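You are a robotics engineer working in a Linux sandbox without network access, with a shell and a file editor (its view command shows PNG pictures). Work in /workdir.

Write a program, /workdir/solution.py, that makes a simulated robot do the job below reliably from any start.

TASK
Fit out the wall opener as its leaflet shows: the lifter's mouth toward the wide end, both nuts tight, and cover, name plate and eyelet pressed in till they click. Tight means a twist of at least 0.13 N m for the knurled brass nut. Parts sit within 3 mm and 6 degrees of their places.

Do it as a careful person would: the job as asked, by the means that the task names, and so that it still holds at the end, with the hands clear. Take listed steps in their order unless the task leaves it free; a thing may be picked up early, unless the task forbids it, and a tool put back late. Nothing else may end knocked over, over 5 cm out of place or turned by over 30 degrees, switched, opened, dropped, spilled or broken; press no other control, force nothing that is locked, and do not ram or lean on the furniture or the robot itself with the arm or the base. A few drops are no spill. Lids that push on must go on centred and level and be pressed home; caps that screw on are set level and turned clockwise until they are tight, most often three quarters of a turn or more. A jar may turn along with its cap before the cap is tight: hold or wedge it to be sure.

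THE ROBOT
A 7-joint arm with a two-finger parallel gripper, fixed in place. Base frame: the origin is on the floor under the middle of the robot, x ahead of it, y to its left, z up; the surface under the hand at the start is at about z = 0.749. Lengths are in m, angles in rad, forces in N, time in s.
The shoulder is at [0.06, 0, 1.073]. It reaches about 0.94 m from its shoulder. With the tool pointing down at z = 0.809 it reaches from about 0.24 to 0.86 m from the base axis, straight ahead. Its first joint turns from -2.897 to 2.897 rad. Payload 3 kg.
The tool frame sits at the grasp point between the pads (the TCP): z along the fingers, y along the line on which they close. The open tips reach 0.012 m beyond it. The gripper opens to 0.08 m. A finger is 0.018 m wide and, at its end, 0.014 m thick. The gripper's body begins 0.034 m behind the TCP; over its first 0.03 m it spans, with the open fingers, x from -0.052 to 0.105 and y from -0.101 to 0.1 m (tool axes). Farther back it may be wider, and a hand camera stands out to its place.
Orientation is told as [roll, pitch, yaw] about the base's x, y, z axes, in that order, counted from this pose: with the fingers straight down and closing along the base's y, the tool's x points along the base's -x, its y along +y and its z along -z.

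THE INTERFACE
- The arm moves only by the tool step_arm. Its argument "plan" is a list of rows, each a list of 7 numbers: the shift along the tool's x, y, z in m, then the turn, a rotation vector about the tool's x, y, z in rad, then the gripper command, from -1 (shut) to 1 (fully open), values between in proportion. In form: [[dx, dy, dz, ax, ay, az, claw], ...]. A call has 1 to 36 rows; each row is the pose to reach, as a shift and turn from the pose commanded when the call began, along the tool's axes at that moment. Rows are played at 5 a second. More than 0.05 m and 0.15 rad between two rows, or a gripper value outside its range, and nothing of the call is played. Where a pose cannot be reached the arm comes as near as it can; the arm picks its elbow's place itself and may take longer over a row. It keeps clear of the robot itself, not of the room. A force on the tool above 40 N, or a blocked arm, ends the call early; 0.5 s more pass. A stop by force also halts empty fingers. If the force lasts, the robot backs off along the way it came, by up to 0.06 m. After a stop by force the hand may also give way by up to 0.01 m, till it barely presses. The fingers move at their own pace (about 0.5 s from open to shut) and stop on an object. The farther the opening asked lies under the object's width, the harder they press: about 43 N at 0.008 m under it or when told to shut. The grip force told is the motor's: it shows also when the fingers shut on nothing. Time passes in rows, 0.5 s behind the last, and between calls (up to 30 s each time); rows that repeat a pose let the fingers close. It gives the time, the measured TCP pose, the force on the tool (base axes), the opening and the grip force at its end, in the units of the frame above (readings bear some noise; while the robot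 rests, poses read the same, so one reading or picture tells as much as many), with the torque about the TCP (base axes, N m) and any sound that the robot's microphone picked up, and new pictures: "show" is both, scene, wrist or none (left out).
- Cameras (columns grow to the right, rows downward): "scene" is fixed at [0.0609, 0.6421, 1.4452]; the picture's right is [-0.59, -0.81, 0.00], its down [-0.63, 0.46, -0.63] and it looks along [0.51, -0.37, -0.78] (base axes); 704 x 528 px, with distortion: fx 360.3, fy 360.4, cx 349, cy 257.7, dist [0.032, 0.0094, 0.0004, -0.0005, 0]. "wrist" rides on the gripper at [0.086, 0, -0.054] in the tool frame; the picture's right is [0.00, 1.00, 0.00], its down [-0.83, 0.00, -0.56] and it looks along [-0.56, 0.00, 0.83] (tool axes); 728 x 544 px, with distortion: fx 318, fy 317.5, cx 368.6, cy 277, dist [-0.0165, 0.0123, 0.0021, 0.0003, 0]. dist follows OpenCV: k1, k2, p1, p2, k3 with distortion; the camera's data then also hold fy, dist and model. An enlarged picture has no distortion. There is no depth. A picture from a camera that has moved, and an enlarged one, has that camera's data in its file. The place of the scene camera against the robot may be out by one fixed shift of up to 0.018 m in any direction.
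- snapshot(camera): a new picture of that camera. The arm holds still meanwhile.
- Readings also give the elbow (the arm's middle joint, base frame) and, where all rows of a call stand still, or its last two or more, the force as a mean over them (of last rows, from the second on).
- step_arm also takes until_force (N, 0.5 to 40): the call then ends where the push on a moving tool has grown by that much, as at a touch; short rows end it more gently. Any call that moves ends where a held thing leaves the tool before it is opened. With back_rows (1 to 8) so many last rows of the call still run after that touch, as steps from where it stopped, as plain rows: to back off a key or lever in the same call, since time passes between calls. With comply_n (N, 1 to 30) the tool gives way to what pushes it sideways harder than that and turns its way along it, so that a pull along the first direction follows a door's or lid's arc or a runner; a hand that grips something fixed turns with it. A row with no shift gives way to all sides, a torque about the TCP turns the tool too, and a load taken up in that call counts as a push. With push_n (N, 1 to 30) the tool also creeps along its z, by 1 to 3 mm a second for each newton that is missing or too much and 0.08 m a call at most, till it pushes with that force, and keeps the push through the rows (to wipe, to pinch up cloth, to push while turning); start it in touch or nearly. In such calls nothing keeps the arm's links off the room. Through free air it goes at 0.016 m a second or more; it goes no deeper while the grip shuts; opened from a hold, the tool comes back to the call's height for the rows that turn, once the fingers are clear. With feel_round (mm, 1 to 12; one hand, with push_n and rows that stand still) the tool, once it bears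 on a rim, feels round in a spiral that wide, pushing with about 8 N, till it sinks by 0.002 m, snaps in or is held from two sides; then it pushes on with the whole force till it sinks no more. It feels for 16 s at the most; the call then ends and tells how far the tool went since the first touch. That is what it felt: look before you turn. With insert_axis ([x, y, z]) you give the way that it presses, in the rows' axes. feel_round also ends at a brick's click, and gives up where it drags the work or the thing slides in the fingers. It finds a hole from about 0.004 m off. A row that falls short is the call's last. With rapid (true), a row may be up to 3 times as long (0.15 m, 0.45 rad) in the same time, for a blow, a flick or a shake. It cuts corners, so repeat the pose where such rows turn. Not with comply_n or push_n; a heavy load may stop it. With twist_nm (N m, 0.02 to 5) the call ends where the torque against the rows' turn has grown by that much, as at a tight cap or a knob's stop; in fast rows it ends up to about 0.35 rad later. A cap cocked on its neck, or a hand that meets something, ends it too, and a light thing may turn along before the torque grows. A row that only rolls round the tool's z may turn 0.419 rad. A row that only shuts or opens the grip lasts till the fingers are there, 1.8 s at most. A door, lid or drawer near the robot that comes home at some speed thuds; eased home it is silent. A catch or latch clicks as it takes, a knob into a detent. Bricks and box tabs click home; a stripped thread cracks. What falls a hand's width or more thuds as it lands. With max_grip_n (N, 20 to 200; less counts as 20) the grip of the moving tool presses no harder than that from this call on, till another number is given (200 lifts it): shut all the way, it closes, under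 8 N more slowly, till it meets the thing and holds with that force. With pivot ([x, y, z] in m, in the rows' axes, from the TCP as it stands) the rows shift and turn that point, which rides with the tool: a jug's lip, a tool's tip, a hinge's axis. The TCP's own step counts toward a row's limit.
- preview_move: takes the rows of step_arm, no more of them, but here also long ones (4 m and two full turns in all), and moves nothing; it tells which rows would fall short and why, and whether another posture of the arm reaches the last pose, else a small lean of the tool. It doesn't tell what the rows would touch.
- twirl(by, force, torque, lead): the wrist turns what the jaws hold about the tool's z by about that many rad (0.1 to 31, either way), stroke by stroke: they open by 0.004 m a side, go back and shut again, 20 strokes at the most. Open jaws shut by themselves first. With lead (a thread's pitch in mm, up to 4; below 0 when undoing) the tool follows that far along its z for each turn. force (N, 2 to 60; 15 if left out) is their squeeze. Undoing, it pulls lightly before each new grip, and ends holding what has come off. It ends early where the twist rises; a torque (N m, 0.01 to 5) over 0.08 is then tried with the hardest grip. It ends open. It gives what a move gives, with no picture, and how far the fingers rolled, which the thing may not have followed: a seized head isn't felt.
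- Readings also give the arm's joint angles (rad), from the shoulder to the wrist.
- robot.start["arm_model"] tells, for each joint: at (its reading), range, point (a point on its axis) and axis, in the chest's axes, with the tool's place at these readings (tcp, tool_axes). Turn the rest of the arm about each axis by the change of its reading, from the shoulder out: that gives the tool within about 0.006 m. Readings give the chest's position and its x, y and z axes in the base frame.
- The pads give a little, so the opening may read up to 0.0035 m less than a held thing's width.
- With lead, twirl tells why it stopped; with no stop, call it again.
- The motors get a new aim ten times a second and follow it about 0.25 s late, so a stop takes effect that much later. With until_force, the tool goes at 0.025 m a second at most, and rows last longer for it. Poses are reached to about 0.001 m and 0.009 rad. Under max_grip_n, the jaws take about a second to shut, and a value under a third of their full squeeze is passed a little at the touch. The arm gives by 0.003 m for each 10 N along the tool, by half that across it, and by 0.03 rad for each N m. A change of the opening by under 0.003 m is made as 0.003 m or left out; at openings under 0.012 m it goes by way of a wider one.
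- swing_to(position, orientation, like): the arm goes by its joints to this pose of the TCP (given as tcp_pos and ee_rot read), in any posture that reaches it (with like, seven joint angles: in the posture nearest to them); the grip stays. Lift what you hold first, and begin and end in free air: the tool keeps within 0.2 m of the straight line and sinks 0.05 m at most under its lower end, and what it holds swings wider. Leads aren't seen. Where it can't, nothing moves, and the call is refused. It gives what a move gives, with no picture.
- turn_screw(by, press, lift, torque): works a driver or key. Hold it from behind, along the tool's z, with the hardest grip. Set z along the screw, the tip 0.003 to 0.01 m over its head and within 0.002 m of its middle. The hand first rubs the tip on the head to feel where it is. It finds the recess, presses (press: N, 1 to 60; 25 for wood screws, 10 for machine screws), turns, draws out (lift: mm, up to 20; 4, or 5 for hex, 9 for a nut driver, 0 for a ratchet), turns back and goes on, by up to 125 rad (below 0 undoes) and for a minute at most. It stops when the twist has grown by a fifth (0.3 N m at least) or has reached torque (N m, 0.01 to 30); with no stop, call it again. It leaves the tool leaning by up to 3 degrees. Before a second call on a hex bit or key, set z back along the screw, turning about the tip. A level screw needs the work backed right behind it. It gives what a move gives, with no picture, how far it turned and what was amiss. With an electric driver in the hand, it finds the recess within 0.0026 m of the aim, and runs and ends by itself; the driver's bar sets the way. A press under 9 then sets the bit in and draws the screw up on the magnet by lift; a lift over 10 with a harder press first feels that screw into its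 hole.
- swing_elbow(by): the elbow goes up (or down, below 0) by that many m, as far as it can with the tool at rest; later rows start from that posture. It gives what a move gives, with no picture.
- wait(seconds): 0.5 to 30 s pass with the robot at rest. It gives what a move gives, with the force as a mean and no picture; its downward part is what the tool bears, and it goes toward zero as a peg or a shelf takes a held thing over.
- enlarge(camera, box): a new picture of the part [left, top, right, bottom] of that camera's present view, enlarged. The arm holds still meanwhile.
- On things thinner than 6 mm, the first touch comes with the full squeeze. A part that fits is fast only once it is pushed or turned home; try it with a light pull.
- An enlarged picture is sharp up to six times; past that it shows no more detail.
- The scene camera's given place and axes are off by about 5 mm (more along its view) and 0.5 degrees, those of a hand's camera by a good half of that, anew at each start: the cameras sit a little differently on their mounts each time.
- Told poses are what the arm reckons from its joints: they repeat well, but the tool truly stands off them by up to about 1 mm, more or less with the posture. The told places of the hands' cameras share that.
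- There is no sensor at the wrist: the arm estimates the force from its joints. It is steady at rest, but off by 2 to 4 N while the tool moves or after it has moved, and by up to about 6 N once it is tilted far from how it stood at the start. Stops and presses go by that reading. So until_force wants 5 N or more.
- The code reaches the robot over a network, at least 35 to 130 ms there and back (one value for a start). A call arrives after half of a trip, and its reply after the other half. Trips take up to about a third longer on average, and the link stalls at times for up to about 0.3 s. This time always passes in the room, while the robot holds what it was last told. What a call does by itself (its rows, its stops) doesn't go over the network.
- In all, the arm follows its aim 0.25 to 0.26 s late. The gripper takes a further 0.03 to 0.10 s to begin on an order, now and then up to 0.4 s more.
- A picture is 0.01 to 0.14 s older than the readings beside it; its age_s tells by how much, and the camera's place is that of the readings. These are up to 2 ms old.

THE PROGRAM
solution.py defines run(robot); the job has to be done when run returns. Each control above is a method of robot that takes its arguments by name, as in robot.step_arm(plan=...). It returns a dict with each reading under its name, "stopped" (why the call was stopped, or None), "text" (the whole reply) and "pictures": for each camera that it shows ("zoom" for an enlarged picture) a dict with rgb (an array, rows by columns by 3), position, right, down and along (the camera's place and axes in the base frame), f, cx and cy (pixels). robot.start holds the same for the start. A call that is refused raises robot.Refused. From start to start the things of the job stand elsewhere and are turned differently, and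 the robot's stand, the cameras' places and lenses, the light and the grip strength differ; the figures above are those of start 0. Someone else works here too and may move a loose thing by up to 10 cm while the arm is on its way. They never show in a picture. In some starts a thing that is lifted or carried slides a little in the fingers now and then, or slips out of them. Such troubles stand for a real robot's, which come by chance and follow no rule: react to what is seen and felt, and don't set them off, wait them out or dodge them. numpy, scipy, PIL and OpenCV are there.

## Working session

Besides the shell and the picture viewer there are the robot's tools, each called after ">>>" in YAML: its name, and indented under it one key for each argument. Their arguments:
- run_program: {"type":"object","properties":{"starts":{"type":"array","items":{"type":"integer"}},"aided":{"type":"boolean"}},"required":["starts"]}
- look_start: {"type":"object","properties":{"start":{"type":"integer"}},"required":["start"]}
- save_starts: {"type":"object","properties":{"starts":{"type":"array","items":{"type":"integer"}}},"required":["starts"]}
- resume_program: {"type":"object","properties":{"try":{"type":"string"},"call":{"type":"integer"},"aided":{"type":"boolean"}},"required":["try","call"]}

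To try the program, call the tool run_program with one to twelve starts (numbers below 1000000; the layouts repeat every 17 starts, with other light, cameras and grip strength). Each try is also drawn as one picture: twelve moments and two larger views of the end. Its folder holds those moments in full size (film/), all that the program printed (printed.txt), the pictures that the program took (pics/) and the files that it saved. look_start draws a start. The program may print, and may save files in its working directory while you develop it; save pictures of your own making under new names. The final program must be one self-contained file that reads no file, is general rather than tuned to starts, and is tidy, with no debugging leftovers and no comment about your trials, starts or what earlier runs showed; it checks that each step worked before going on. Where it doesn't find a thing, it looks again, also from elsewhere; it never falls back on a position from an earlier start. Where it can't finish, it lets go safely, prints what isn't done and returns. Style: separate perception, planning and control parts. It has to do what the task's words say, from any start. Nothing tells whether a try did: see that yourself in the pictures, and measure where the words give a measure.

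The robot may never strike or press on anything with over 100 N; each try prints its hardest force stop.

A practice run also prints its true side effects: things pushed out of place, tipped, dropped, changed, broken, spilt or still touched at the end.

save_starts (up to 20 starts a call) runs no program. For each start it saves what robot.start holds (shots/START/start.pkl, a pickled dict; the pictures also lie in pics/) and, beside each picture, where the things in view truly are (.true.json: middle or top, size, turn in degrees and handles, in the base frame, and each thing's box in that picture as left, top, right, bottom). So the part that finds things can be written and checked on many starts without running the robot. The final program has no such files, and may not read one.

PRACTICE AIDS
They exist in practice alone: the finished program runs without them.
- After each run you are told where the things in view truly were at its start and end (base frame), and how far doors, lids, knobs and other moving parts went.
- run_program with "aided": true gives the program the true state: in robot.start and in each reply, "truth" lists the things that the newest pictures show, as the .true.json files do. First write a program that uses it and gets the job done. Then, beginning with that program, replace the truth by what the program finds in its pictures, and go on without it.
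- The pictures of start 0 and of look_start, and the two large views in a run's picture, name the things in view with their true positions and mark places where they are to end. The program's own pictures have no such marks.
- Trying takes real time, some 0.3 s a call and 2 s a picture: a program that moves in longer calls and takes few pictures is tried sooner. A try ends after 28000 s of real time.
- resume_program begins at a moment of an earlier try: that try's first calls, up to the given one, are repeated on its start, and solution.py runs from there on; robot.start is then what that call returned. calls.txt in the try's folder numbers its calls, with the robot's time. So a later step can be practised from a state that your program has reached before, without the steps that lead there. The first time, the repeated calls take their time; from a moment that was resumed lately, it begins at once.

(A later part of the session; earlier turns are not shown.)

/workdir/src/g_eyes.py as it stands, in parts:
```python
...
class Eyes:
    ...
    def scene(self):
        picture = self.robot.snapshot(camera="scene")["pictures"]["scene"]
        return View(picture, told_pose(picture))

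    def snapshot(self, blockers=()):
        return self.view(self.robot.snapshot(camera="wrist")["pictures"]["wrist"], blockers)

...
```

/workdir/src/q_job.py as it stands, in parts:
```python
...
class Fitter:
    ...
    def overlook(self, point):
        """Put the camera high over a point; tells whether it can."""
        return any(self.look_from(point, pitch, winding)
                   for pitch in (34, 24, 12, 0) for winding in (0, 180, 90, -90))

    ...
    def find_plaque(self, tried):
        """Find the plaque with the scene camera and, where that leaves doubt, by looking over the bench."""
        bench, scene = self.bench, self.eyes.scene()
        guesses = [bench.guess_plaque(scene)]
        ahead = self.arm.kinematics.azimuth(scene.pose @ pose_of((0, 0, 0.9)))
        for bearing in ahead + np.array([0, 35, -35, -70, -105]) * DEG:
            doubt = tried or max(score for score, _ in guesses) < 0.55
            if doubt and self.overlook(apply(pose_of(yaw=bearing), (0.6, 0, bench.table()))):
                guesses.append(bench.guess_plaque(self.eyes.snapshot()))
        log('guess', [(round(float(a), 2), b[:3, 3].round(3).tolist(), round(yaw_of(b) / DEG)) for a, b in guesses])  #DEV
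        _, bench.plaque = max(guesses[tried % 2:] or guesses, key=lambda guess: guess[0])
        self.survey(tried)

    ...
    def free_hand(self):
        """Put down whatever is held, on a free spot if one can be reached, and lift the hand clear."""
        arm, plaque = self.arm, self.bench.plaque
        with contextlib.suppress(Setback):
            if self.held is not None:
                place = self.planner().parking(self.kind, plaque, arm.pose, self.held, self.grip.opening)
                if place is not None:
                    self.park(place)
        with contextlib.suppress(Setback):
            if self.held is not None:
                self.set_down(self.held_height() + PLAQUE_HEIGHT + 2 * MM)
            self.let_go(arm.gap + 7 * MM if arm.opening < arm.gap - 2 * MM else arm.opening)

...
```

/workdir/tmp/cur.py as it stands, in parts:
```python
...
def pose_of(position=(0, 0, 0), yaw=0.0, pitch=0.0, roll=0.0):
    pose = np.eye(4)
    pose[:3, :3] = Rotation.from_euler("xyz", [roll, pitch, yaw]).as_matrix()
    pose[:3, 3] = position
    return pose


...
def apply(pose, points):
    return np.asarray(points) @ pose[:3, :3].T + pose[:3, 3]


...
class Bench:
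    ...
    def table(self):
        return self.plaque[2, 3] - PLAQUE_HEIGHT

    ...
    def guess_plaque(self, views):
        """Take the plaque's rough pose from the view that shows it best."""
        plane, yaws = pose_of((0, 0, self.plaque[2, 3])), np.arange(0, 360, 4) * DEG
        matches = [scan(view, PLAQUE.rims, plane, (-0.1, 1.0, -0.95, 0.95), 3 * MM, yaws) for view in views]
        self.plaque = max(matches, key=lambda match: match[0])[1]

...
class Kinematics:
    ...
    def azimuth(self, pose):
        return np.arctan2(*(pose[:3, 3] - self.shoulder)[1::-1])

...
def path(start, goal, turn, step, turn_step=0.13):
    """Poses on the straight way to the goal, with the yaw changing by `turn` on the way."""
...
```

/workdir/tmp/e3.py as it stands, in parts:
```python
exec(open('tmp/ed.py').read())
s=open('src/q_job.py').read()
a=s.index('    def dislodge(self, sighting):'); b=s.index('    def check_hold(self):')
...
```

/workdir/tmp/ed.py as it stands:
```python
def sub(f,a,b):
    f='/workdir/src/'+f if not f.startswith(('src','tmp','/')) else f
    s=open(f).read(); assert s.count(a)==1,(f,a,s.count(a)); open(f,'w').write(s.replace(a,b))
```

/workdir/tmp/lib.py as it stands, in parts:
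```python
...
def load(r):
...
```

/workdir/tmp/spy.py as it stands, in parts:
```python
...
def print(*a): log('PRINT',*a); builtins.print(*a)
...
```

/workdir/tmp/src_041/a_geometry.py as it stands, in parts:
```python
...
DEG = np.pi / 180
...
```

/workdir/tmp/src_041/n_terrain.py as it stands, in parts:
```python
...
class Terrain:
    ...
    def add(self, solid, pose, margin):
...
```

>>> run_program:
  starts: [122,127,202,247,258,263,267,285]
  aided: true

```text
start 122: the program ran to its end; ended at 883 s after 375 calls; force stops 0; side effects: none; picture: runs/050_start122/film.png
truly, at the start (base frame, m): pot magnet middle [0.507, 0.27, 0.745], turned -89.0 degrees; hooded iron lifter middle [0.458, 0.665, 0.752], turned -120.0 degrees; walnut magnet cover middle [0.49, 0.458, 0.748], turned 90.0 degrees; green name plate middle [0.456, 0.351, 0.747], turned -168.0 degrees; brass hanging eyelet middle [0.475, 0.578, 0.748], turned 48.0 degrees; knurled brass nut middle [0.426, 0.573, 0.748], turned -95.0 degrees; knurled brass nut middle [0.395, 0.322, 0.748], turned -36.0 degrees
truly, at the end (base frame, m): hooded iron lifter middle [0.629, 0.498, 0.781], turned -90.0 degrees; walnut magnet cover middle [0.629, 0.409, 0.772], turned 78.0 degrees; green name plate middle [0.629, 0.353, 0.771], turned -90.0 degrees; brass hanging eyelet middle [0.63, 0.578, 0.769], turned 0.0 degrees; knurled brass nut middle [0.629, 0.533, 0.783], turned -104.0 degrees; knurled brass nut middle [0.629, 0.461, 0.783], turned -14.0 degrees; opener plaque middle [0.629, 0.461, 0.766], turned -90.0 degrees; caddy end panel middle [0.485, 0.205, 0.808], turned 0.0 degrees; caddy cross divider middle [0.665, 0.205, 0.779], turned 0.0 degrees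; caddy end panel middle [0.643, 0.16, 0.808], turned 0.0 degrees; leaflet middle [0.923, 0.468, 0.873], turned -89.0 degrees; caddy cross divider middle [0.463, 0.16, 0.779], turned 0.0 degrees; pine slat middle [0.55, 0.116, 0.758], turned -90.0 degrees
truly, parts that move: brown carton right bottom flap turns from 90 (shut) to 0 (open) degrees: -0 at the start, -0 to -0 on the way, -0 at the end; brown carton right wall turns from 90 (shut) to 0 (open) degrees: 2 at the start, 2 to 2 on the way, 2 at the end; brown carton back bottom flap turns from 90 (shut) to 0 (open) degrees: 0 at the start, 0 to 0 on the way, 0 at the end
Setback: the name plate is no longer where it was.
The wall opener is fitted out.

start 127: the program ran to its end; ended at 1328 s after 532 calls; force stops 0; side effects: none; picture: runs/050_start127/film.png
truly, at the start (base frame, m): pot magnet middle [0.459, 0.448, 0.745], turned -115.0 degrees; hooded iron lifter middle [0.465, 0.545, 0.752], turned -92.0 degrees; walnut magnet cover middle [0.408, 0.389, 0.748], turned -162.0 degrees; green name plate middle [0.496, 0.381, 0.747], turned -145.0 degrees; brass hanging eyelet middle [0.433, 0.681, 0.748], turned 23.0 degrees; knurled brass nut middle [0.478, 0.725, 0.748], turned -24.0 degrees; knurled brass nut middle [0.387, 0.462, 0.748], turned 47.0 degrees; caddy end panel middle [0.485, 0.305, 0.808], turned 0.0 degrees; caddy cross divider middle [0.463, 0.26, 0.779], turned 0.0 degrees; pine slat middle [0.55, 0.216, 0.758], turned -90.0 degrees; pine slat middle [0.55, 0.178, 0.758], turned -90.0 degrees; caddy end panel middle [0.643, 0.26, 0.808], turned 0.0 degrees; pine slat middle [0.55, 0.141, 0.758], turned -90.0 degrees; caddy cross divider middle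 [0.665, 0.305, 0.779], turned 0.0 degrees; walnut slat middle [0.55, 0.103, 0.758], turned -90.0 degrees; walnut slat middle [0.55, 0.066, 0.758], turned -90.0 degrees
truly, at the end (base frame, m): hooded iron lifter middle [0.631, 0.597, 0.781], turned -91.0 degrees; walnut magnet cover middle [0.631, 0.508, 0.772], turned -168.0 degrees; green name plate middle [0.631, 0.452, 0.771], turned -90.0 degrees; brass hanging eyelet middle [0.631, 0.677, 0.769], turned 70.0 degrees; knurled brass nut middle [0.631, 0.632, 0.783], turned -41.0 degrees; knurled brass nut middle [0.631, 0.56, 0.783], turned 19.0 degrees; opener plaque middle [0.631, 0.56, 0.766], turned -90.0 degrees; leaflet middle [0.881, 0.562, 0.873], turned -92.0 degrees; caddy end panel middle [0.485, 0.305, 0.808], turned 0.0 degrees; caddy cross divider middle [0.665, 0.305, 0.779], turned 0.0 degrees; caddy end panel middle [0.643, 0.26, 0.808], turned 0.0 degrees; caddy cross divider middle [0.463, 0.26, 0.779], turned 0.0 degrees; pine slat middle [0.55, 0.216, 0.758], turned -90.0 degrees
truly, parts that move: brown carton right bottom flap turns from 90 (shut) to 0 (open) degrees: -0 at the start, -0 to -0 on the way, -0 at the end; brown carton right wall turns from 90 (shut) to 0 (open) degrees: 2 at the start, 2 to 2 on the way, 2 at the end; brown carton back bottom flap turns from 90 (shut) to 0 (open) degrees: 0 at the start, 0 to 0 on the way, 0 at the end
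Setback: the name plate slipped out of the fingers.
Setback: the second nut was not felt to come tight.
The wall opener is fitted out.

start 202: the program ran to its end; ended at 1039 s after 443 calls; force stops 0; side effects: none; picture: runs/050_start202/film.png
truly, at the start (base frame, m): pot magnet middle [0.196, 0.675, 0.745], turned 7.0 degrees; hooded iron lifter middle [0.209, 0.452, 0.752], turned 137.0 degrees; walnut magnet cover middle [0.546, 0.495, 0.748], turned -96.0 degrees; green name plate middle [0.397, 0.465, 0.747], turned -12.0 degrees; brass hanging eyelet middle [0.296, 0.533, 0.748], turned 48.0 degrees; knurled brass nut middle [0.449, 0.493, 0.748], turned -21.0 degrees; knurled brass nut middle [0.343, 0.459, 0.748], turned -55.0 degrees; blue fixings pack middle [0.07, 0.485, 0.755], turned -5.0 degrees; shipping label middle [0.01, 0.705, 0.815], turned 0.0 degrees; round balm tin middle [-0.015, 0.485, 0.754], turned 0.0 degrees; cherry pocket opener middle [0.025, 0.585, 0.749], turned 3.0 degrees; label feeder middle [0.01, 0.731, 0.777], turned 0.0 degrees; brown carton right bottom flap middle [-0.16, 0.51, 0.744], turned to -0.0 degrees (shut 90.0, open 0.0); brown carton right wall middle [-0.16, 0.59, 0.744], turned to 2.0 degrees (shut 90.0, open 0.0); brown carton back bottom flap middle [-0.195, 0.506, 0.751], turned to 0.0 degrees (shut 90.0, open 0.0); brown carton back wall middle [-0.195, 0.59, 0.751], turned to 178.0 degrees (shut 90.0, open 0.0)
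truly, at the end (base frame, m): hooded iron lifter middle [0.354, 0.681, 0.781], turned -1.0 degrees; walnut magnet cover middle [0.442, 0.679, 0.772], turned -78.0 degrees; green name plate middle [0.498, 0.679, 0.771], turned -1.0 degrees; brass hanging eyelet middle [0.273, 0.681, 0.769], turned 64.0 degrees; knurled brass nut middle [0.39, 0.68, 0.783], turned 41.0 degrees; knurled brass nut middle [0.318, 0.68, 0.783], turned -160.0 degrees; opener plaque middle [0.39, 0.68, 0.766], turned -1.0 degrees; caddy end panel middle [0.645, 0.535, 0.808], turned 90.0 degrees; leaflet middle [0.387, 0.966, 0.873], turned 4.0 degrees; caddy cross divider middle [0.645, 0.715, 0.779], turned 90.0 degrees; caddy end panel middle [0.69, 0.693, 0.808], turned 90.0 degrees; caddy cross divider middle [0.69, 0.513, 0.779], turned 90.0 degrees; shipping label middle [0.01, 0.705, 0.815], turned 0.0 degrees
truly, parts that move: brown carton right bottom flap turns from 90 (shut) to 0 (open) degrees: -0 at the start, -0 to -0 on the way, -0 at the end; brown carton right wall turns from 90 (shut) to 0 (open) degrees: 2 at the start, 2 to 2 on the way, 2 at the end; brown carton back bottom flap turns from 90 (shut) to 0 (open) degrees: 0 at the start, 0 to 0 on the way, 0 at the end; brown carton back wall turns from 90 (shut) to 0 (open) degrees: 178 at the start, 178 to 178 on the way, 178 at the end; brown carton right top flap turns from 90 (shut) to 0 (open) degrees: -0 at the start, -0 to -0 on the way, -0 at the end
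Setback: the eyelet slipped out of the fingers.
The wall opener is fitted out.

start 247: the program ran to its end; ended at 966 s after 418 calls; force stops 0; side effects: none; picture: runs/050_start247/film.png
truly, at the start (base frame, m): pot magnet middle [0.351, 0.639, 0.745], turned -161.0 degrees; hooded iron lifter middle [0.346, 0.515, 0.752], turned -36.0 degrees; walnut magnet cover middle [0.381, 0.31, 0.748], turned -95.0 degrees; green name plate middle [0.313, 0.349, 0.747], turned -47.0 degrees; brass hanging eyelet middle [0.277, 0.599, 0.748], turned -155.0 degrees; knurled brass nut middle [0.377, 0.399, 0.748], turned 104.0 degrees; knurled brass nut middle [0.324, 0.257, 0.748], turned -147.0 degrees; caddy end panel middle [0.385, 0.205, 0.808], turned 0.0 degrees; opener plaque middle [0.53, 0.46, 0.766], turned -90.0 degrees; caddy cross divider middle [0.363, 0.16, 0.779], turned 0.0 degrees; caddy cross divider middle [0.565, 0.205, 0.779], turned 0.0 degrees; caddy end panel middle [0.543, 0.16, 0.808], turned 0.0 degrees; pine slat middle [0.45, 0.116, 0.758], turned -90.0 degrees; blue fixings pack middle [0.335, 0.78, 0.755], turned -95.0 degrees; pine slat middle [0.45, 0.078, 0.758], turned -90.0 degrees
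truly, at the end (base frame, m): hooded iron lifter middle [0.529, 0.497, 0.781], turned -91.0 degrees; walnut magnet cover middle [0.529, 0.408, 0.772], turned -95.0 degrees; green name plate middle [0.529, 0.352, 0.771], turned -90.0 degrees; brass hanging eyelet middle [0.529, 0.577, 0.769], turned -173.0 degrees; knurled brass nut middle [0.529, 0.46, 0.783], turned 89.0 degrees; knurled brass nut middle [0.529, 0.532, 0.783], turned 179.0 degrees; opener plaque middle [0.529, 0.46, 0.766], turned -90.0 degrees; caddy end panel middle [0.385, 0.205, 0.808], turned 0.0 degrees; leaflet middle [0.782, 0.465, 0.873], turned -87.0 degrees; caddy cross divider middle [0.565, 0.205, 0.779], turned 0.0 degrees; caddy end panel middle [0.543, 0.16, 0.808], turned 0.0 degrees; caddy cross divider middle [0.363, 0.16, 0.779], turned 0.0 degrees; pine slat middle [0.45, 0.116, 0.758], turned -90.0 degrees
truly, parts that move: brown carton right bottom flap turns from 90 (shut) to 0 (open) degrees: -0 at the start, -0 to -0 on the way, -0 at the end; brown carton right wall turns from 90 (shut) to 0 (open) degrees: 2 at the start, 2 to 2 on the way, 2 at the end; brown carton back bottom flap turns from 90 (shut) to 0 (open) degrees: 0 at the start, 0 to 0 on the way, 0 at the end
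Setback: the magnet is no longer where it was.
The wall opener is fitted out.

start 258: the program ran to its end; ended at 985 s after 414 calls; force stops 0; side effects: none; picture: runs/050_start258/film.png
truly, at the start (base frame, m): pot magnet middle [0.507, 0.27, 0.745], turned -89.0 degrees; hooded iron lifter middle [0.458, 0.665, 0.752], turned -120.0 degrees; walnut magnet cover middle [0.49, 0.458, 0.748], turned 90.0 degrees; green name plate middle [0.456, 0.351, 0.747], turned -168.0 degrees; brass hanging eyelet middle [0.475, 0.578, 0.748], turned 48.0 degrees; knurled brass nut middle [0.426, 0.573, 0.748], turned -95.0 degrees; knurled brass nut middle [0.395, 0.322, 0.748], turned -36.0 degrees; walnut slat middle [0.55, 0.003, 0.758], turned -90.0 degrees; pine slat middle [0.55, 0.041, 0.758], turned -90.0 degrees; walnut slat middle [0.55, -0.034, 0.758], turned -90.0 degrees; pine slat middle [0.55, 0.078, 0.758], turned -90.0 degrees; pine slat middle [0.55, -0.072, 0.758], turned -90.0 degrees; pine slat middle [0.55, 0.116, 0.758], turned -90.0 degrees; caddy end panel middle [0.643, 0.16, 0.808], turned 0.0 degrees; caddy cross divider middle [0.463, 0.16, 0.779], turned 0.0 degrees; caddy end panel middle [0.485, 0.205, 0.808], turned 0.0 degrees
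truly, at the end (base frame, m): hooded iron lifter middle [0.629, 0.497, 0.781], turned -90.0 degrees; walnut magnet cover middle [0.629, 0.408, 0.772], turned 78.0 degrees; green name plate middle [0.629, 0.352, 0.771], turned -90.0 degrees; brass hanging eyelet middle [0.629, 0.577, 0.769], turned -7.0 degrees; knurled brass nut middle [0.629, 0.532, 0.783], turned -108.0 degrees; knurled brass nut middle [0.629, 0.46, 0.783], turned -16.0 degrees; opener plaque middle [0.629, 0.46, 0.766], turned -90.0 degrees; caddy end panel middle [0.485, 0.205, 0.808], turned 0.0 degrees; caddy cross divider middle [0.665, 0.205, 0.779], turned 0.0 degrees; caddy end panel middle [0.643, 0.16, 0.808], turned 0.0 degrees; leaflet middle [0.923, 0.468, 0.873], turned -89.0 degrees; caddy cross divider middle [0.463, 0.16, 0.779], turned 0.0 degrees; pine slat middle [0.55, 0.116, 0.758], turned -90.0 degrees
truly, parts that move: brown carton right bottom flap turns from 90 (shut) to 0 (open) degrees: -0 at the start, -0 to -0 on the way, -0 at the end; brown carton right wall turns from 90 (shut) to 0 (open) degrees: 2 at the start, 2 to 2 on the way, 2 at the end; brown carton back bottom flap turns from 90 (shut) to 0 (open) degrees: 0 at the start, 0 to 0 on the way, 0 at the end
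Setback: the name plate is no longer where it was.
The wall opener is fitted out.

start 263: the program ran to its end; ended at 107 s after 64 calls; force stops 0; side effects: none; picture: runs/050_start263/film.png
truly, at the start (base frame, m): pot magnet middle [0.459, 0.448, 0.745], turned -115.0 degrees; hooded iron lifter middle [0.465, 0.544, 0.752], turned -92.0 degrees; walnut magnet cover middle [0.408, 0.389, 0.748], turned -162.0 degrees; green name plate middle [0.496, 0.381, 0.747], turned -145.0 degrees; brass hanging eyelet middle [0.433, 0.681, 0.748], turned 23.0 degrees; knurled brass nut middle [0.478, 0.725, 0.748], turned -24.0 degrees; knurled brass nut middle [0.387, 0.461, 0.748], turned 47.0 degrees
truly, at the end (base frame, m): pot magnet middle [0.459, 0.448, 0.745], turned -115.0 degrees; hooded iron lifter middle [0.465, 0.544, 0.752], turned -92.0 degrees; walnut magnet cover middle [0.408, 0.389, 0.748], turned -162.0 degrees; green name plate middle [0.496, 0.381, 0.747], turned -145.0 degrees; brass hanging eyelet middle [0.433, 0.681, 0.748], turned 23.0 degrees; knurled brass nut middle [0.478, 0.725, 0.748], turned -24.0 degrees; knurled brass nut middle [0.387, 0.461, 0.748], turned 47.0 degrees
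Setback: the arm did not get to its place.
Setback: the arm did not get to its place.
Setback: the arm did not get to its place.
Setback: the arm did not get to its place.
Setback: the arm did not get to its place.
Setback: the arm did not get to its place.
Setback: the arm did not get to its place.
Setback: the arm did not get to its place.
Setback: the arm did not get to its place.
Not done: magnet, cover, name plate, eyelet, lifter, first nut, second nut.

start 267: the program ran to its end; ended at 1013 s after 417 calls; force stops 0; side effects: none; picture: runs/050_start267/film.png
truly, at the start (base frame, m): pot magnet middle [0.531, 0.406, 0.745], turned 61.0 degrees; hooded iron lifter middle [0.326, 0.463, 0.752], turned 89.0 degrees; walnut magnet cover middle [0.55, 0.48, 0.748], turned -23.0 degrees; green name plate middle [0.248, 0.454, 0.747], turned 69.0 degrees; brass hanging eyelet middle [0.24, 0.565, 0.748], turned 107.0 degrees; knurled brass nut middle [0.478, 0.506, 0.748], turned 69.0 degrees; knurled brass nut middle [0.472, 0.46, 0.748], turned -39.0 degrees; blue fixings pack middle [0.12, 0.435, 0.755], turned -5.0 degrees; round balm tin middle [0.035, 0.435, 0.754], turned 0.0 degrees; cherry pocket opener middle [0.075, 0.535, 0.749], turned 3.0 degrees; shipping label middle [0.06, 0.655, 0.815], turned 0.0 degrees; brown carton back bottom flap middle [-0.145, 0.456, 0.751], turned to 0.0 degrees (shut 90.0, open 0.0); label feeder middle [0.06, 0.681, 0.777], turned 0.0 degrees; brown carton back wall middle [-0.145, 0.54, 0.751], turned to 178.0 degrees (shut 90.0, open 0.0)
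truly, at the end (base frame, m): hooded iron lifter middle [0.404, 0.63, 0.781], turned 0.0 degrees; walnut magnet cover middle [0.492, 0.629, 0.772], turned -11.0 degrees; green name plate middle [0.548, 0.629, 0.771], turned 1.0 degrees; brass hanging eyelet middle [0.323, 0.629, 0.769], turned 112.0 degrees; knurled brass nut middle [0.368, 0.629, 0.783], turned -30.0 degrees; knurled brass nut middle [0.44, 0.629, 0.783], turned -142.0 degrees; opener plaque middle [0.44, 0.629, 0.766], turned 0.0 degrees; leaflet middle [0.44, 0.899, 0.873], turned 0.0 degrees; caddy end panel middle [0.695, 0.485, 0.808], turned 90.0 degrees; caddy cross divider middle [0.695, 0.665, 0.779], turned 90.0 degrees; caddy end panel middle [0.74, 0.643, 0.808], turned 90.0 degrees; shipping label middle [0.06, 0.655, 0.815], turned 0.0 degrees; caddy cross divider middle [0.74, 0.463, 0.779], turned 90.0 degrees
truly, parts that move: brown carton back bottom flap turns from 90 (shut) to 0 (open) degrees: 0 at the start, 0 to 0 on the way, 0 at the end; brown carton back wall turns from 90 (shut) to 0 (open) degrees: 178 at the start, 178 to 178 on the way, 178 at the end; brown carton right wall turns from 90 (shut) to 0 (open) degrees: 2 at the start, 2 to 2 on the way, 2 at the end; brown carton right top flap turns from 90 (shut) to 0 (open) degrees: -0 at the start, -0 to -0 on the way, -0 at the end; brown carton right bottom flap turns from 90 (shut) to 0 (open) degrees: -0 at the start, -0 to -0 on the way, -0 at the end
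Setback: the lifter is no longer where it was.
The wall opener is fitted out.

start 285: the program ran to its end; ended at 1305 s after 546 calls; force stops 0; side effects: none; picture: runs/050_start285/film.png
truly, at the start (base frame, m): pot magnet middle [0.412, 0.443, 0.745], turned 53.0 degrees; hooded iron lifter middle [0.514, 0.712, 0.752], turned -2.0 degrees; walnut magnet cover middle [0.365, 0.359, 0.748], turned -34.0 degrees; green name plate middle [0.39, 0.517, 0.747], turned 32.0 degrees; brass hanging eyelet middle [0.457, 0.586, 0.748], turned 90.0 degrees; knurled brass nut middle [0.374, 0.581, 0.748], turned 118.0 degrees; knurled brass nut middle [0.329, 0.518, 0.748], turned -2.0 degrees
truly, at the end (base frame, m): hooded iron lifter middle [0.579, 0.546, 0.781], turned -91.0 degrees; walnut magnet cover middle [0.579, 0.457, 0.772], turned -40.0 degrees; green name plate middle [0.579, 0.401, 0.771], turned -90.0 degrees; brass hanging eyelet middle [0.579, 0.626, 0.769], turned 45.0 degrees; knurled brass nut middle [0.579, 0.509, 0.783], turned 83.0 degrees; knurled brass nut middle [0.579, 0.581, 0.783], turned -23.0 degrees; opener plaque middle [0.579, 0.509, 0.766], turned -90.0 degrees; caddy end panel middle [0.435, 0.255, 0.808], turned 0.0 degrees; caddy cross divider middle [0.615, 0.255, 0.779], turned 0.0 degrees; caddy end panel middle [0.593, 0.21, 0.808], turned 0.0 degrees; leaflet middle [0.851, 0.508, 0.873], turned -90.0 degrees; caddy cross divider middle [0.413, 0.21, 0.779], turned 0.0 degrees; pine slat middle [0.5, 0.165, 0.758], turned -90.0 degrees
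truly, parts that move: brown carton right wall turns from 90 (shut) to 0 (open) degrees: 2 at the start, 2 to 2 on the way, 2 at the end; brown carton right top flap turns from 90 (shut) to 0 (open) degrees: -0 at the start, -0 to -0 on the way, -0 at the end; brown carton right bottom flap turns from 90 (shut) to 0 (open) degrees: -0 at the start, -0 to -0 on the way, -0 at the end
Setback: the name plate is no longer where it was.
Setback: the eyelet slipped out of the fingers.
Setback: the eyelet slipped out of the fingers.
Setback: the lifter slipped out of the fingers.
The wall opener is fitted out.
```

```bash
cd /workdir && cut -c1-260 runs/050_start263/log.txt | head -30; python - <<'E'
import pickle
s=pickle.load(open('shots/263/start.pkl','rb'))
print({k:v for k,v in s.items() if k not in('pictures','text')})
import numpy as np
R=[]
for k in range(200,300):
    s=pickle.load(open(f'shots/{k}/start.pkl','rb')); R.append([k,*s['tcp_pos'],*s['ee_rot'],*s['joint angles'],s['chest position'][2]])
R=np.array(R); np.set_printoptions(suppress=True,linewidth=170,precision=2); print(R.min(0)); print(R.max(0)); print(R[R[:,0]==263], R[R[:,0]==247])
E
```

```text
   #1 snapshot scene  pic 0
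   #2 swing 0  9.6 [-0.1451, 0.5424, 1.028] [  0.2  33.9 -69.2] F [ 1.1 -1.5  2.1] Tz 0.03 0.08 0.1 [ 1.5 -0.   0.4  2.4  0.   0.1 -3.1]  
   #3 snapshot wrist  pic 1
   REFUSED swing_to it found no way there; nothing moved
   #4 step_ 13  15.7 [-0.2161, 0.497, 1.0285] [  0.2  34.  -61.2] F [-0.9 -1.5  1.2] Tz 0.19 0.08 0.0 [ 2.6 -0.  -0.5  2.5 -0.1  0.1 -3. ]  {'out of reach, approached as far as the arm can': "row 4 (row 4: the arm would meet the robot's body; short by "}
PRINT Setback: the arm did not get to its place.
   #5 step_ 2 {'max_grip_n': 200} 16.6 [-0.2161, 0.497, 1.0285] [  0.2  34.  -61.2] F [-1.  -1.4  1. ] Tz 0.19 0.08 0.1   
   #6 step_ 4  18.0 [-0.2157, 0.497, 1.0683] [  0.2  34.  -61.2] F [-1.4  0.4  0.5] Tz 0.15 0.08 0.0   
   #7 snapshot scene  pic 2
   #8 swing 0  22.8 [-0.1447, 0.5419, 1.0274] [ -0.1  34.2 -69.3] F [ 1.  -0.2  1.2] Tz 0.31 0.08 0.1 [ 2.  -0.  -0.1  2.4  0.   0.1 -3.1]  
   #9 snapshot wrist  pic 3
   REFUSED swing_to it found no way there; nothing moved
   #10 step_ 13  27.4 [-0.201, 0.506, 1.0281] [ -0.1  34.2 -63.1] F [ 0.  -0.3  2. ] Tz 0.31 0.08 0.2 [ 2.1 -0.  -0.   2.5 -0.   0.1 -3.1]  {'out of reach, approached as far as the arm can': "row 3 (row 3: the arm would meet the robot's body; short by "}
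PRINT Setback: the arm did not get to its place.
   #11 step_ 2 {'max_grip_n': 200} 28.4 [-0.2009, 0.5062, 1.028] [ -0.2  34.2 -63.1] F [-0.2 -0.2  2.2] Tz 0.29 0.08 0.0   
   #12 step_ 4  29.8 [-0.2007, 0.5067, 1.0685] [ -0.2  34.2 -63.1] F [ 0.2 -0.9  1.8] Tz 0.18 0.08 0.1   
   #13 snapshot scene  pic 4
   #14 swing 0  34.1 [-0.1443, 0.5421, 1.0281] [ -0.2  34.  -69.5] F [-0.3  0.   2. ] Tz 0.31 0.08 0.1 [ 2.  -0.  -0.1  2.4  0.   0.1 -3.2]  
   #15 snapshot wrist  pic 5
   REFUSED swing_to it found no way there; nothing moved
   #16 step_ 13  39.8 [-0.2154, 0.4969, 1.0282] [  0.1  34.1 -61.3] F [ 0.6 -1.3  1.5] Tz 0.39 0.08 0.0 [ 2.6 -0.  -0.5  2.5 -0.1  0.1 -3. ]  {'out of reach, approached as far as the arm can': "row 4 (row 4: the arm would meet the robot's body; short by "}
PRINT Setback: the arm did not get to its place.
   #17 step_ 2 {'max_grip_n': 200} 40.8 [-0.2156, 0.4969, 1.0282] [  0.1  34.1 -61.3] F [ 0.5 -1.3  1.6] Tz 0.38 0.08 0.1   
   #18 step_ 4  42.2 [-0.2157, 0.4971, 1.0681] [  0.1  34.1 -61.3] F [ 0.2 -1.4  1.6] Tz -0.05 0.08 0.1   
   #19 snapshot scene  pic 6
   #20 swing 0  46.2 [-0.1446, 0.5422, 1.028] [  0.3  34.2 -69.3] F [ 1.5 -1.9  1.3] Tz 0.41 0.08 0.1 [ 2.  -0.  -0.1  2.4 -0.   0.1 -3.1]  
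   #21 snapshot wrist  pic 7
   REFUSED swing_to it found no way there; nothing moved
   #22 step_ 13  50.7 [-0.2161, 0.4965, 1.0284] [ -0.1  33.9 -61.3] F [1.7 0.6 0.9] Tz 0.35 0.08 0.1 [ 2.6 -0.  -0.6  2.5 -0.1  0.1 -3. ]  {'out of reach, approached as far as the arm can': "row 4 (row 4: the arm would meet the robot's body; short by "}
PRINT Setback: the arm did not get to its place.
{'stopped': None, 'clock': 0.0, 'tcp_pos': [0.1414, 0.5391, 1.0526], 'ee_rot': [0.0, 0.0, 0.0], 'contact_force': [0.0, 0.0, 0.0], 'ft_torque': [0.0, 0.0, 0.0], 'finger_gap': 0.08, 'grip_force': 0.0, 'joint angles': [1.414, 0.01, 0.007, 2.105, 0.0, 1.026, 1.421], 'elbow': [0.073, 0.0851, 1.3881], 'chest position': [0.0001, 0.0, 1.0732], 'chest axes': [[1.0, 0.0, 0.0], [0.0, 1.0, 0.0], [0.0, 0.0, 1.0]], 'arm_model': {'at': [1.41354, 0.01117, 0.00733, 2.10452, -0.00035, 1.02556, 1.42122], 'range': [[-2.86234, 2.86234], [-1.72788, 1.72788], [-2.86234, 2.86234], [0.10472, 3.03687], [-2.86234, 2.86234], [-0.57596, 3.12414], [-3.64774, 2.07694]], 'point': [[0.06, 0.0, 0.0], [0.06, 0.0, 0.0], [0.0606, 0.0035, 0.316], [0.0729, 0.0851, 0.3151], [0.1283, 0.4521, 0.1866], [0.1283, 0.4521, 0.1866], [0.1415, 0.5391, 0.0796]], 'axis': [[0.0, 0.0, 1.0], [-0.9876, 0.1567, 0.0], [0.0018, 0.0111, 0.9999], [-0.9888, 0.1494, 0.0001], [0.1278, 0.8456, -0.5183], [-0.9888, 0.1493, -0.0002], [0.0002, 0.0004, -1.0]], 'slides': [False, False, False, False, False, False, False], 'tcp': [0.1415, 0.5391, -0.0204], 'tool_axes': [[-1.0, 0.0003, -0.0002], [0.0003, 1.0, 0.0004], [0.0002, 0.0004, -1.0]]}}
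[200.    -0.01  -0.03   0.99  -0.    -0.    -0.01  -0.04  -0.67  -0.12   2.1   -0.07   0.82  -0.06   1.07]
[299.     0.54   0.54   1.1    0.     0.     0.     1.6    0.01   0.73   2.77   0.3    1.16   1.7    1.07]
[[263.     0.14   0.54   1.05   0.     0.     0.     1.41   0.01   0.01   2.1    0.     1.03   1.42   1.07]] [[247.     0.32   0.43   1.01   0.     0.     0.     1.02  -0.07   0.01   2.33   0.     0.89   1.03   1.07]]
```

```bash
cd /workdir && for r in 122 247 258 267 285; do echo == $r; grep -v '   #\|trial' runs/050_start$r/log.txt | grep -B3 -A6 'no longer' | grep 'confirm\|PRINT' | cut -c1-200; done; for r in 122 127 202 247 258 267 285; do echo -n "$r "; grep -h '^test\|^PLAN.*nut' runs/050_start$r/log.txt | awk '{if($1=="test")printf $2; else printf " |"}'; grep -h "max_grip_n': 35" runs/050_start$r/log.txt | tail -1 | sed 's/.*Tz/ Tz/' | cut -c1-30; done
```

```text
== 122
confirm [('name plate', [0.4552, 0.3525, 0.7405], -168, 0, 0.63, 1.0)]
confirm [('name plate', [0.4661, 0.3432, 0.7405], 63, 0, 0.11, 0.81)]
PRINT Setback: the name plate is no longer where it was.
confirm [('name plate', [0.4933, 0.3183, 0.7417], -158, 0, 0.62, 1.0)]
confirm [('name plate', [0.4932, 0.3173, 0.7408], -158, 0, 0.62, 0.84)]
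== 247
confirm [('magnet', [0.3516, 0.6384, 0.7409], 0, 0, 0.65, 1.0)]
confirm [('magnet', [0.3572, 0.6304, 0.7409], 0, 0, 0.0, 0.25)]
PRINT Setback: the magnet is no longer where it was.
confirm [('magnet', [0.409, 0.6016, 0.7408], 154, 0, 0.68, 1.0)]
== 258
confirm [('name plate', [0.4555, 0.3526, 0.7398], -168, 0, 0.6, 0.98)]
confirm [('name plate', [0.4681, 0.3655, 0.7398], 164, 0, 0.04, 0.52)]
PRINT Setback: the name plate is no longer where it was.
confirm [('name plate', [0.5047, 0.4165, 0.7423], -174, 0, 0.34, 0.95)]
confirm [('name plate', [0.3759, 0.22, 0.7686], -109, 90, 0.17, 0.22)]
confirm [('name plate', [0.5034, 0.4313, 0.7414], -174, 0, 0.63, 1.0)]
== 267
confirm [('lifter', [0.3264, 0.464, 0.7404], 88, 0, 0.75, 1.0)]
confirm [('lifter', [0.3312, 0.4579, 0.7404], -154, 0, 0.09, 0.36)]
PRINT Setback: the lifter is no longer where it was.
confirm [('lifter', [0.2978, 0.4066, 0.7382], 88, 1, 0.77, 1.0)]
== 285
confirm [('name plate', [0.3907, 0.5171, 0.7407], 32, 0, 0.64, 1.0)]
confirm [('name plate', [0.3881, 0.5282, 0.7407], -148, 0, 0.05, 0.57)]
PRINT Setback: the name plate is no longer where it was.
confirm [('name plate', [0.3523, 0.4261, 0.7427], -156, 0, 0.35, 1.0)]
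confirm [('name plate', [0.6138, 0.2945, 0.7472], -90, 55, 0.2, 0.49)]
confirm [('name plate', [0.3478, 0.4345, 0.7414], 24, 0, 0.76, 1.0)]
122  |111 |111 Tz 0.05 0.0201 28.4 [ 0.7  1.
127  |1010111 |00000010010100000100001100 Tz 0.24 0.0201 24.8 [ 0.5  1.
202  |111 |111 Tz 0.24 0.02 32.6 [ 1.1  0.9 
247  |111 | |110111 Tz -0.03 0.0198 32.0 [ 0.7  0
258  |10111 |111 Tz 0.05 0.0199 31.5 [ 0.7  1.
267  |111 |11001101 Tz 0.0 0.0195 31.9 [ 1.1  0.8
285  |111 |111 Tz 0.05 0.0196 29.6 [ 0.8  1.
```

```bash
cd /workdir && python - <<'E'
import cv2,numpy as np,pickle
ims=[]
for k in (263,247,290,212):
    s=pickle.load(open(f'shots/{k}/start.pkl','rb')); p=s['pictures']['scene']; print(k,p['position'],p['along'])
    ims.append(cv2.resize(p['rgb'][...,::-1],(704,528)))
cv2.imwrite('tmp/o.png',np.vstack([np.hstack(ims[:2]),np.hstack(ims[2:])]))
A=[]
for k in range(200,300):
    s=pickle.load(open(f'shots/{k}/start.pkl','rb')); p=s['pictures']['scene']; a=np.array(p['position'])+0.9*np.array(p['along'])
    A.append((k%17,round(np.degrees(np.arctan2(a[1],a[0]-0.06))),round(np.degrees(np.arctan2(s['tcp_pos'][1],s['tcp_pos'][0]-0.06)))))
print(sorted(A))
E
```

```text
263 [0.3894 0.6448 1.284 ] [-0.4954 -0.2401 -0.8348]
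247 [0.0608 0.6414 1.4455] [ 0.4996 -0.4026 -0.767 ]
290 [0.0598 0.5056 1.2837] [ 0.4529  0.2594 -0.853 ]
212 [0.391  0.6435 1.2836] [-0.4182 -0.3046 -0.8558]
[(0, 26, 56), (0, 27, 77), (0, 29, 65), (0, 37, 58), (0, 85, 93), (0, 89, 81), (1, 15, 11), (1, 42, 43), (1, 47, 91), (1, 61, 57), (1, 70, 72), (1, 76, 93), (2, 6, 8), (2, 23, 42), (2, 34, 15), (2, 35, 19), (2, 39, 74), (2, 40, 75), (3, 17, -4), (3, 17, 14), (3, 25, 2), (3, 29, 33), (3, 44, 66), (3, 47, 30), (4, 19, 50), (4, 28, 24), (4, 36, 54), (4, 38, 61), (4, 48, 80), (4, 87, 81), (5, 24, 8), (5, 28, 20), (5, 33, 29), (5, 40, 41), (5, 73, 80), (5, 98, 94), (6, 3, 2), (6, 12, 14), (6, 42, 67), (6, 46, 71), (6, 57, 70), (6, 57, 71), (7, 23, 24), (7, 23, 24), (7, 31, 72), (7, 36, 35), (7, 51, 76), (7, 76, 98), (8, 7, 14), (8, 31, 44), (8, 33, 6), (8, 57, 60), (8, 97, 86), (8, 105, 81), (9, 25, 34), (9, 31, 12), (9, 31, 51), (9, 32, 59), (9, 73, 34), (9, 76, 97), (10, 17, 11), (10, 35, 40), (10, 39, 38), (10, 50, 76), (10, 85, 71), (10, 101, 75), (11, 7, 52), (11, 13, 11), (11, 24, 14), (11, 26, 52), (11, 60, 65), (12, 24, 23), (12, 24, 34), (12, 30, 40), (12, 36, 69), (12, 42, 82), (13, 13, 42), (13, 23, 94), (13, 26, 35), (13, 32, 71), (13, 73, 74), (13, 86, 92), (14, 14, 65), (14, 54, 84), (14, 75, 95), (14, 80, 91), (14, 98, 83), (14, 116, 38), (15, -2, 66), (15, 26, 35), (15, 30, 23), (15, 33, 61), (15, 55, 43), (15, 84, 89), (16, 29, 12), (16, 30, 6), (16, 34, 91), (16, 45, 60), (16, 46, 45), (16, 65, 94)]
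```

View /workdir/tmp/o.png

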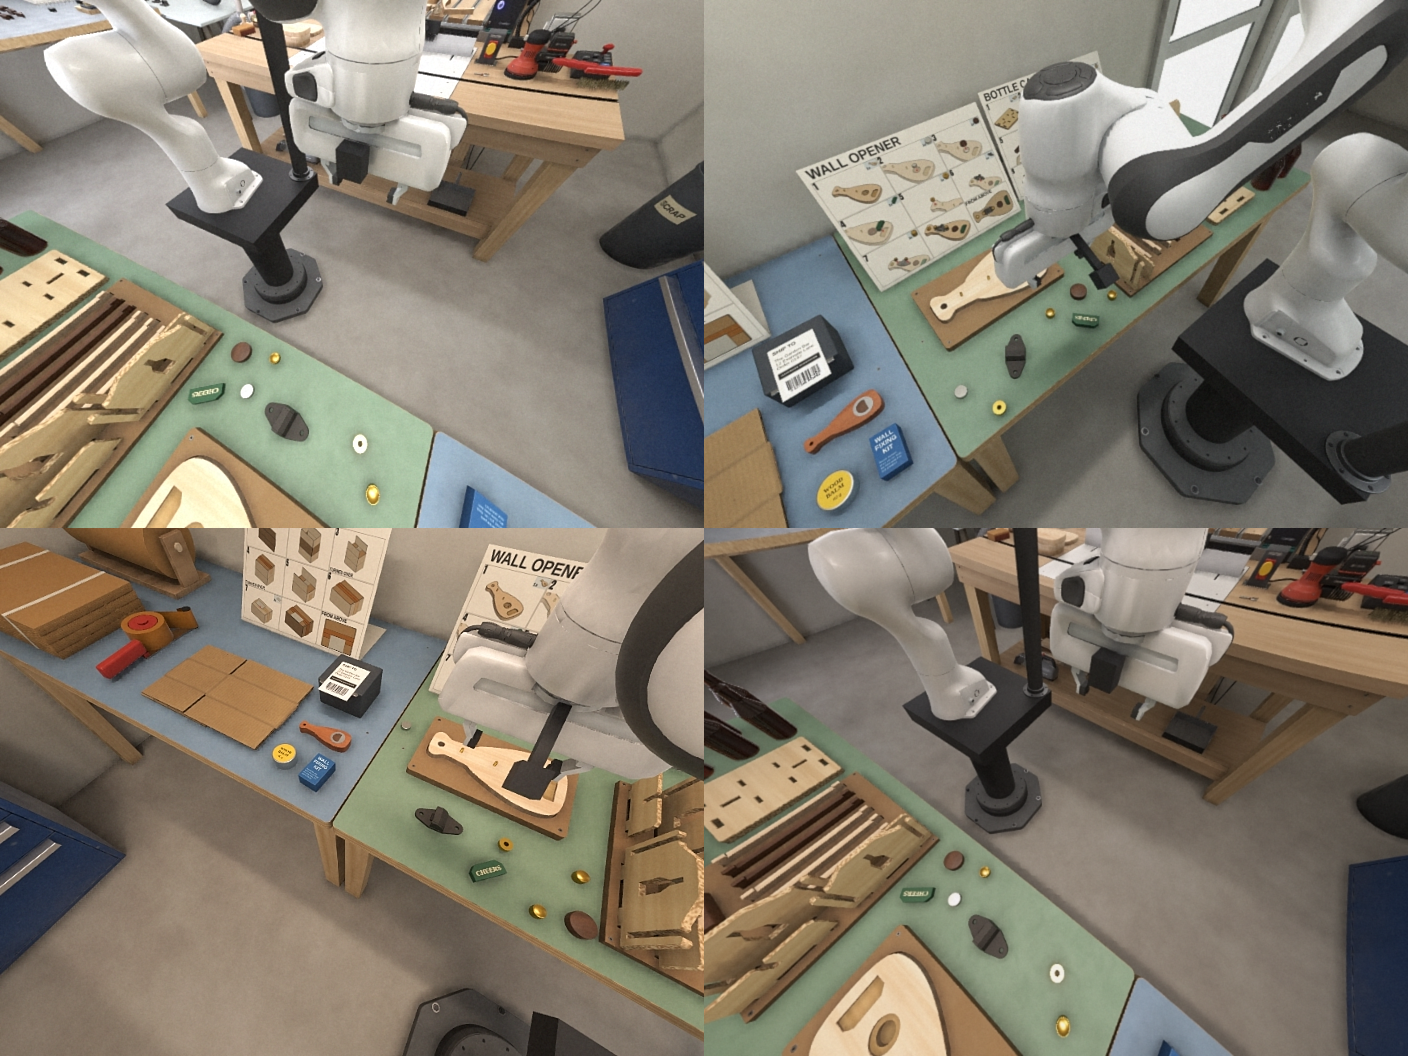

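```bash
cd /workdir && python - <<'E'
exec(open('tmp/ed.py').read())
sub('q_job.py','''        bench, scene = self.bench, self.eyes.scene()
        guesses = [bench.guess_plaque(scene)]
        ahead = self.arm.kinematics.azimuth(scene.pose @ pose_of((0, 0, 0.9)))
        for bearing in ahead + np.array([0, 35, -35, -70, -105]) * DEG:
            doubt = tried or max(score for score, _ in guesses) < 0.55
            if doubt and self.overlook(apply(pose_of(yaw=bearing), (0.6, 0, bench.table()))):
                guesses.append(bench.guess_plaque(self.eyes.snapshot()))
''','''        bench, ahead = self.bench, self.arm.kinematics.azimuth(self.arm.pose)
        guesses = [bench.guess_plaque(self.eyes.scene())]
        for bearing in sorted(np.arange(-70, 71, 35) * DEG, key=lambda bearing: abs(bearing - ahead)):
            doubt = tried or max(score for score, _ in guesses) < 0.55
            if doubt and self.overlook(apply(pose_of(yaw=bearing), (0.6, 0, bench.table()))):
                guesses.append(bench.guess_plaque(self.eyes.snapshot()))
''')
E
python - <<'E'
import json,glob,collections,numpy as np,os
C=collections.defaultdict(list)
for f in glob.glob('/workdir/shots/2??/pics/000_scene.json'):
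    C[tuple(np.round(json.load(open(f))['position'],1))].append(int(f.split('/')[3]))
R=collections.defaultdict(set)
for d in glob.glob('/workdir/runs/0[2-5]*'):
    f=d+'/pics/000_scene.json'
    if os.path.exists(f) and os.path.exists(d+'/calls.txt') and len(open(d+'/calls.txt').readlines())>330: R[tuple(np.round(json.load(open(f))['position'],1))].add(int(d.split('start')[1]))
for k in sorted(set(C)|set(R)): print(np.array(k),len(C[k]),sorted(C[k])[:8],'| full runs',sorted(R[k]))
E
```

```text
[ 0.  -0.5  1.5] 0 [] | full runs [72]
[ 0.1 -0.5  1.5] 0 [] | full runs [55]
[0.1 0.5 1.3] 7 [205, 219, 223, 236, 257, 272, 290] | full runs [1, 45, 48, 53, 62, 102, 119]
[0.1 0.5 1.4] 2 [206, 264] | full runs []
[0.1 0.6 1.3] 22 [204, 207, 208, 209, 216, 220, 232, 237] | full runs [6, 13, 21, 59, 63, 67, 84, 120, 127, 134]
[0.1 0.6 1.4] 6 [211, 241, 246, 247, 260, 298] | full runs [0, 2, 7, 9, 44, 64, 110, 247]
[0.1 0.6 1.5] 1 [248] | full runs []
[0.1 0.7 1.3] 0 [] | full runs [123, 131]
[0.1 0.7 1.4] 1 [287] | full runs [83]
[ 0.2 -0.6  1.5] 0 [] | full runs [38]
[ 0.2 -0.5  1.5] 0 [] | full runs [29]
[0.2 0.5 1.3] 6 [218, 228, 230, 258, 284, 297] | full runs [5, 43, 129, 132, 258]
[0.2 0.5 1.4] 3 [271, 274, 294] | full runs [124, 133]
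[0.2 0.6 1.3] 12 [200, 213, 221, 225, 244, 269, 270, 276] | full runs [8, 12, 22, 30, 35, 42, 51, 52, 54, 66, 105, 106, 114]
[0.2 0.6 1.4] 3 [243, 283, 288] | full runs [50, 57, 80, 117, 121]
[ 0.4 -0.6  1.4] 1 [253] | full runs [49]
[ 0.4 -0.5  1.3] 1 [267] | full runs [267]
[ 0.4 -0.5  1.4] 1 [233] | full runs []
[ 0.4 -0.5  1.5] 1 [293] | full runs []
[0.4 0.5 1.3] 5 [210, 217, 224, 280, 282] | full runs [27]
[0.4 0.5 1.4] 2 [231, 273] | full runs []
[0.4 0.6 1.3] 11 [212, 226, 227, 234, 235, 239, 245, 263] | full runs [26, 58, 109, 122, 125, 126]
[0.4 0.6 1.4] 15 [201, 202, 203, 214, 215, 222, 229, 240] | full runs [3, 103, 128, 130, 202, 285]
```

```bash
cd /workdir && python - <<'E'
exec(open('tmp/ed.py').read())
sub('q_job.py','''            if doubt and self.overlook(apply(pose_of(yaw=bearing), (0.6, 0, bench.table()))):
                guesses.append(bench.guess_plaque(self.eyes.snapshot()))
''','''            with contextlib.suppress(Setback):
                if doubt and self.overlook(apply(pose_of(yaw=bearing), (0.6, 0, bench.table()))):
                    guesses.append(bench.guess_plaque(self.eyes.snapshot()))
''')
E
./build.sh; grep -h '^guess' runs/050_*/log.txt | cut -c1-220; grep -A12 'second nut was not felt' runs/050_start127/log.txt | grep -v '   #' | cut -c1-200; grep '^seated' runs/050_start127/log.txt
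```

```text
guess [(0.78, [0.635, 0.451, 0.77], -88)]
guess [(0.87, [0.644, 0.553, 0.77], -92)]
guess [(0.88, [0.383, 0.685, 0.77], 0)]
guess [(0.39, [0.395, 0.358, 0.77], -100), (0.68, [0.533, 0.454, 0.77], -92)]
guess [(0.81, [0.632, 0.451, 0.77], -88)]
guess [(0.69, [0.437, 0.667, 0.77], 0)]
guess [(0.82, [0.575, 0.511, 0.77], -92)]
PRINT Setback: the second nut was not felt to come tight.
follow [ 0.93  1.08 -0.08  0.    0.    1.03] 0.71
seated [ -0.2  -0.2   1.1   1.5 -13.5   0. ] 0.71 0.9 1.0
seated [ 0.1  0.1  0.2 -3.4 10.9  0. ] 0.77 0.79 1.0
seated [-0.1 -0.1 -0.1 -1.   4.5 -0. ] 0.92 0.94 1.0
seated [-0.1  0.2  1.5 -5.9 -8.9 -5.4] 0.79 0.73 1.0
seated [-0.   0.1  0.4 -1.7 -5.6  0.8] 0.82 0.72 1.0
seated [-0.3 -0.2 -0.8 15.2 -7.7 -0. ] 0.67 1.0 1.0
seated [-0.8  0.5  0.4 -4.1 -9.4  2.7] 0.57 0.62 0.73
seated [-0.   0.1  6.2 -3.9 13.   0. ] 0.64 0.61 1.0
seated [ 0.3  0.2  7.1 -5.2 -1.6  0. ] 0.74 0.89 1.0
seated [  0.   -0.1   0.8   5.  -15.2   0. ] 0.71 0.88 1.0
seated [-0.4 -0.   5.9 43.6 15.3  0. ] 0.7 0.78 1.0
seated [ 0.3  0.   6.8  3.2 -4.6  0. ] 0.76 0.88 1.0
seated [ -0.2  -0.2   1.1   1.5 -13.5   0. ] 0.71 0.9 1.0
seated [  0.1   0.    1.  -19.3  -5.3  -0. ] 0.67 0.8 1.0
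seated [ 0.2 -0.1  1.  11.8 -8.4 -0. ] 0.7 0.74 1.0
```

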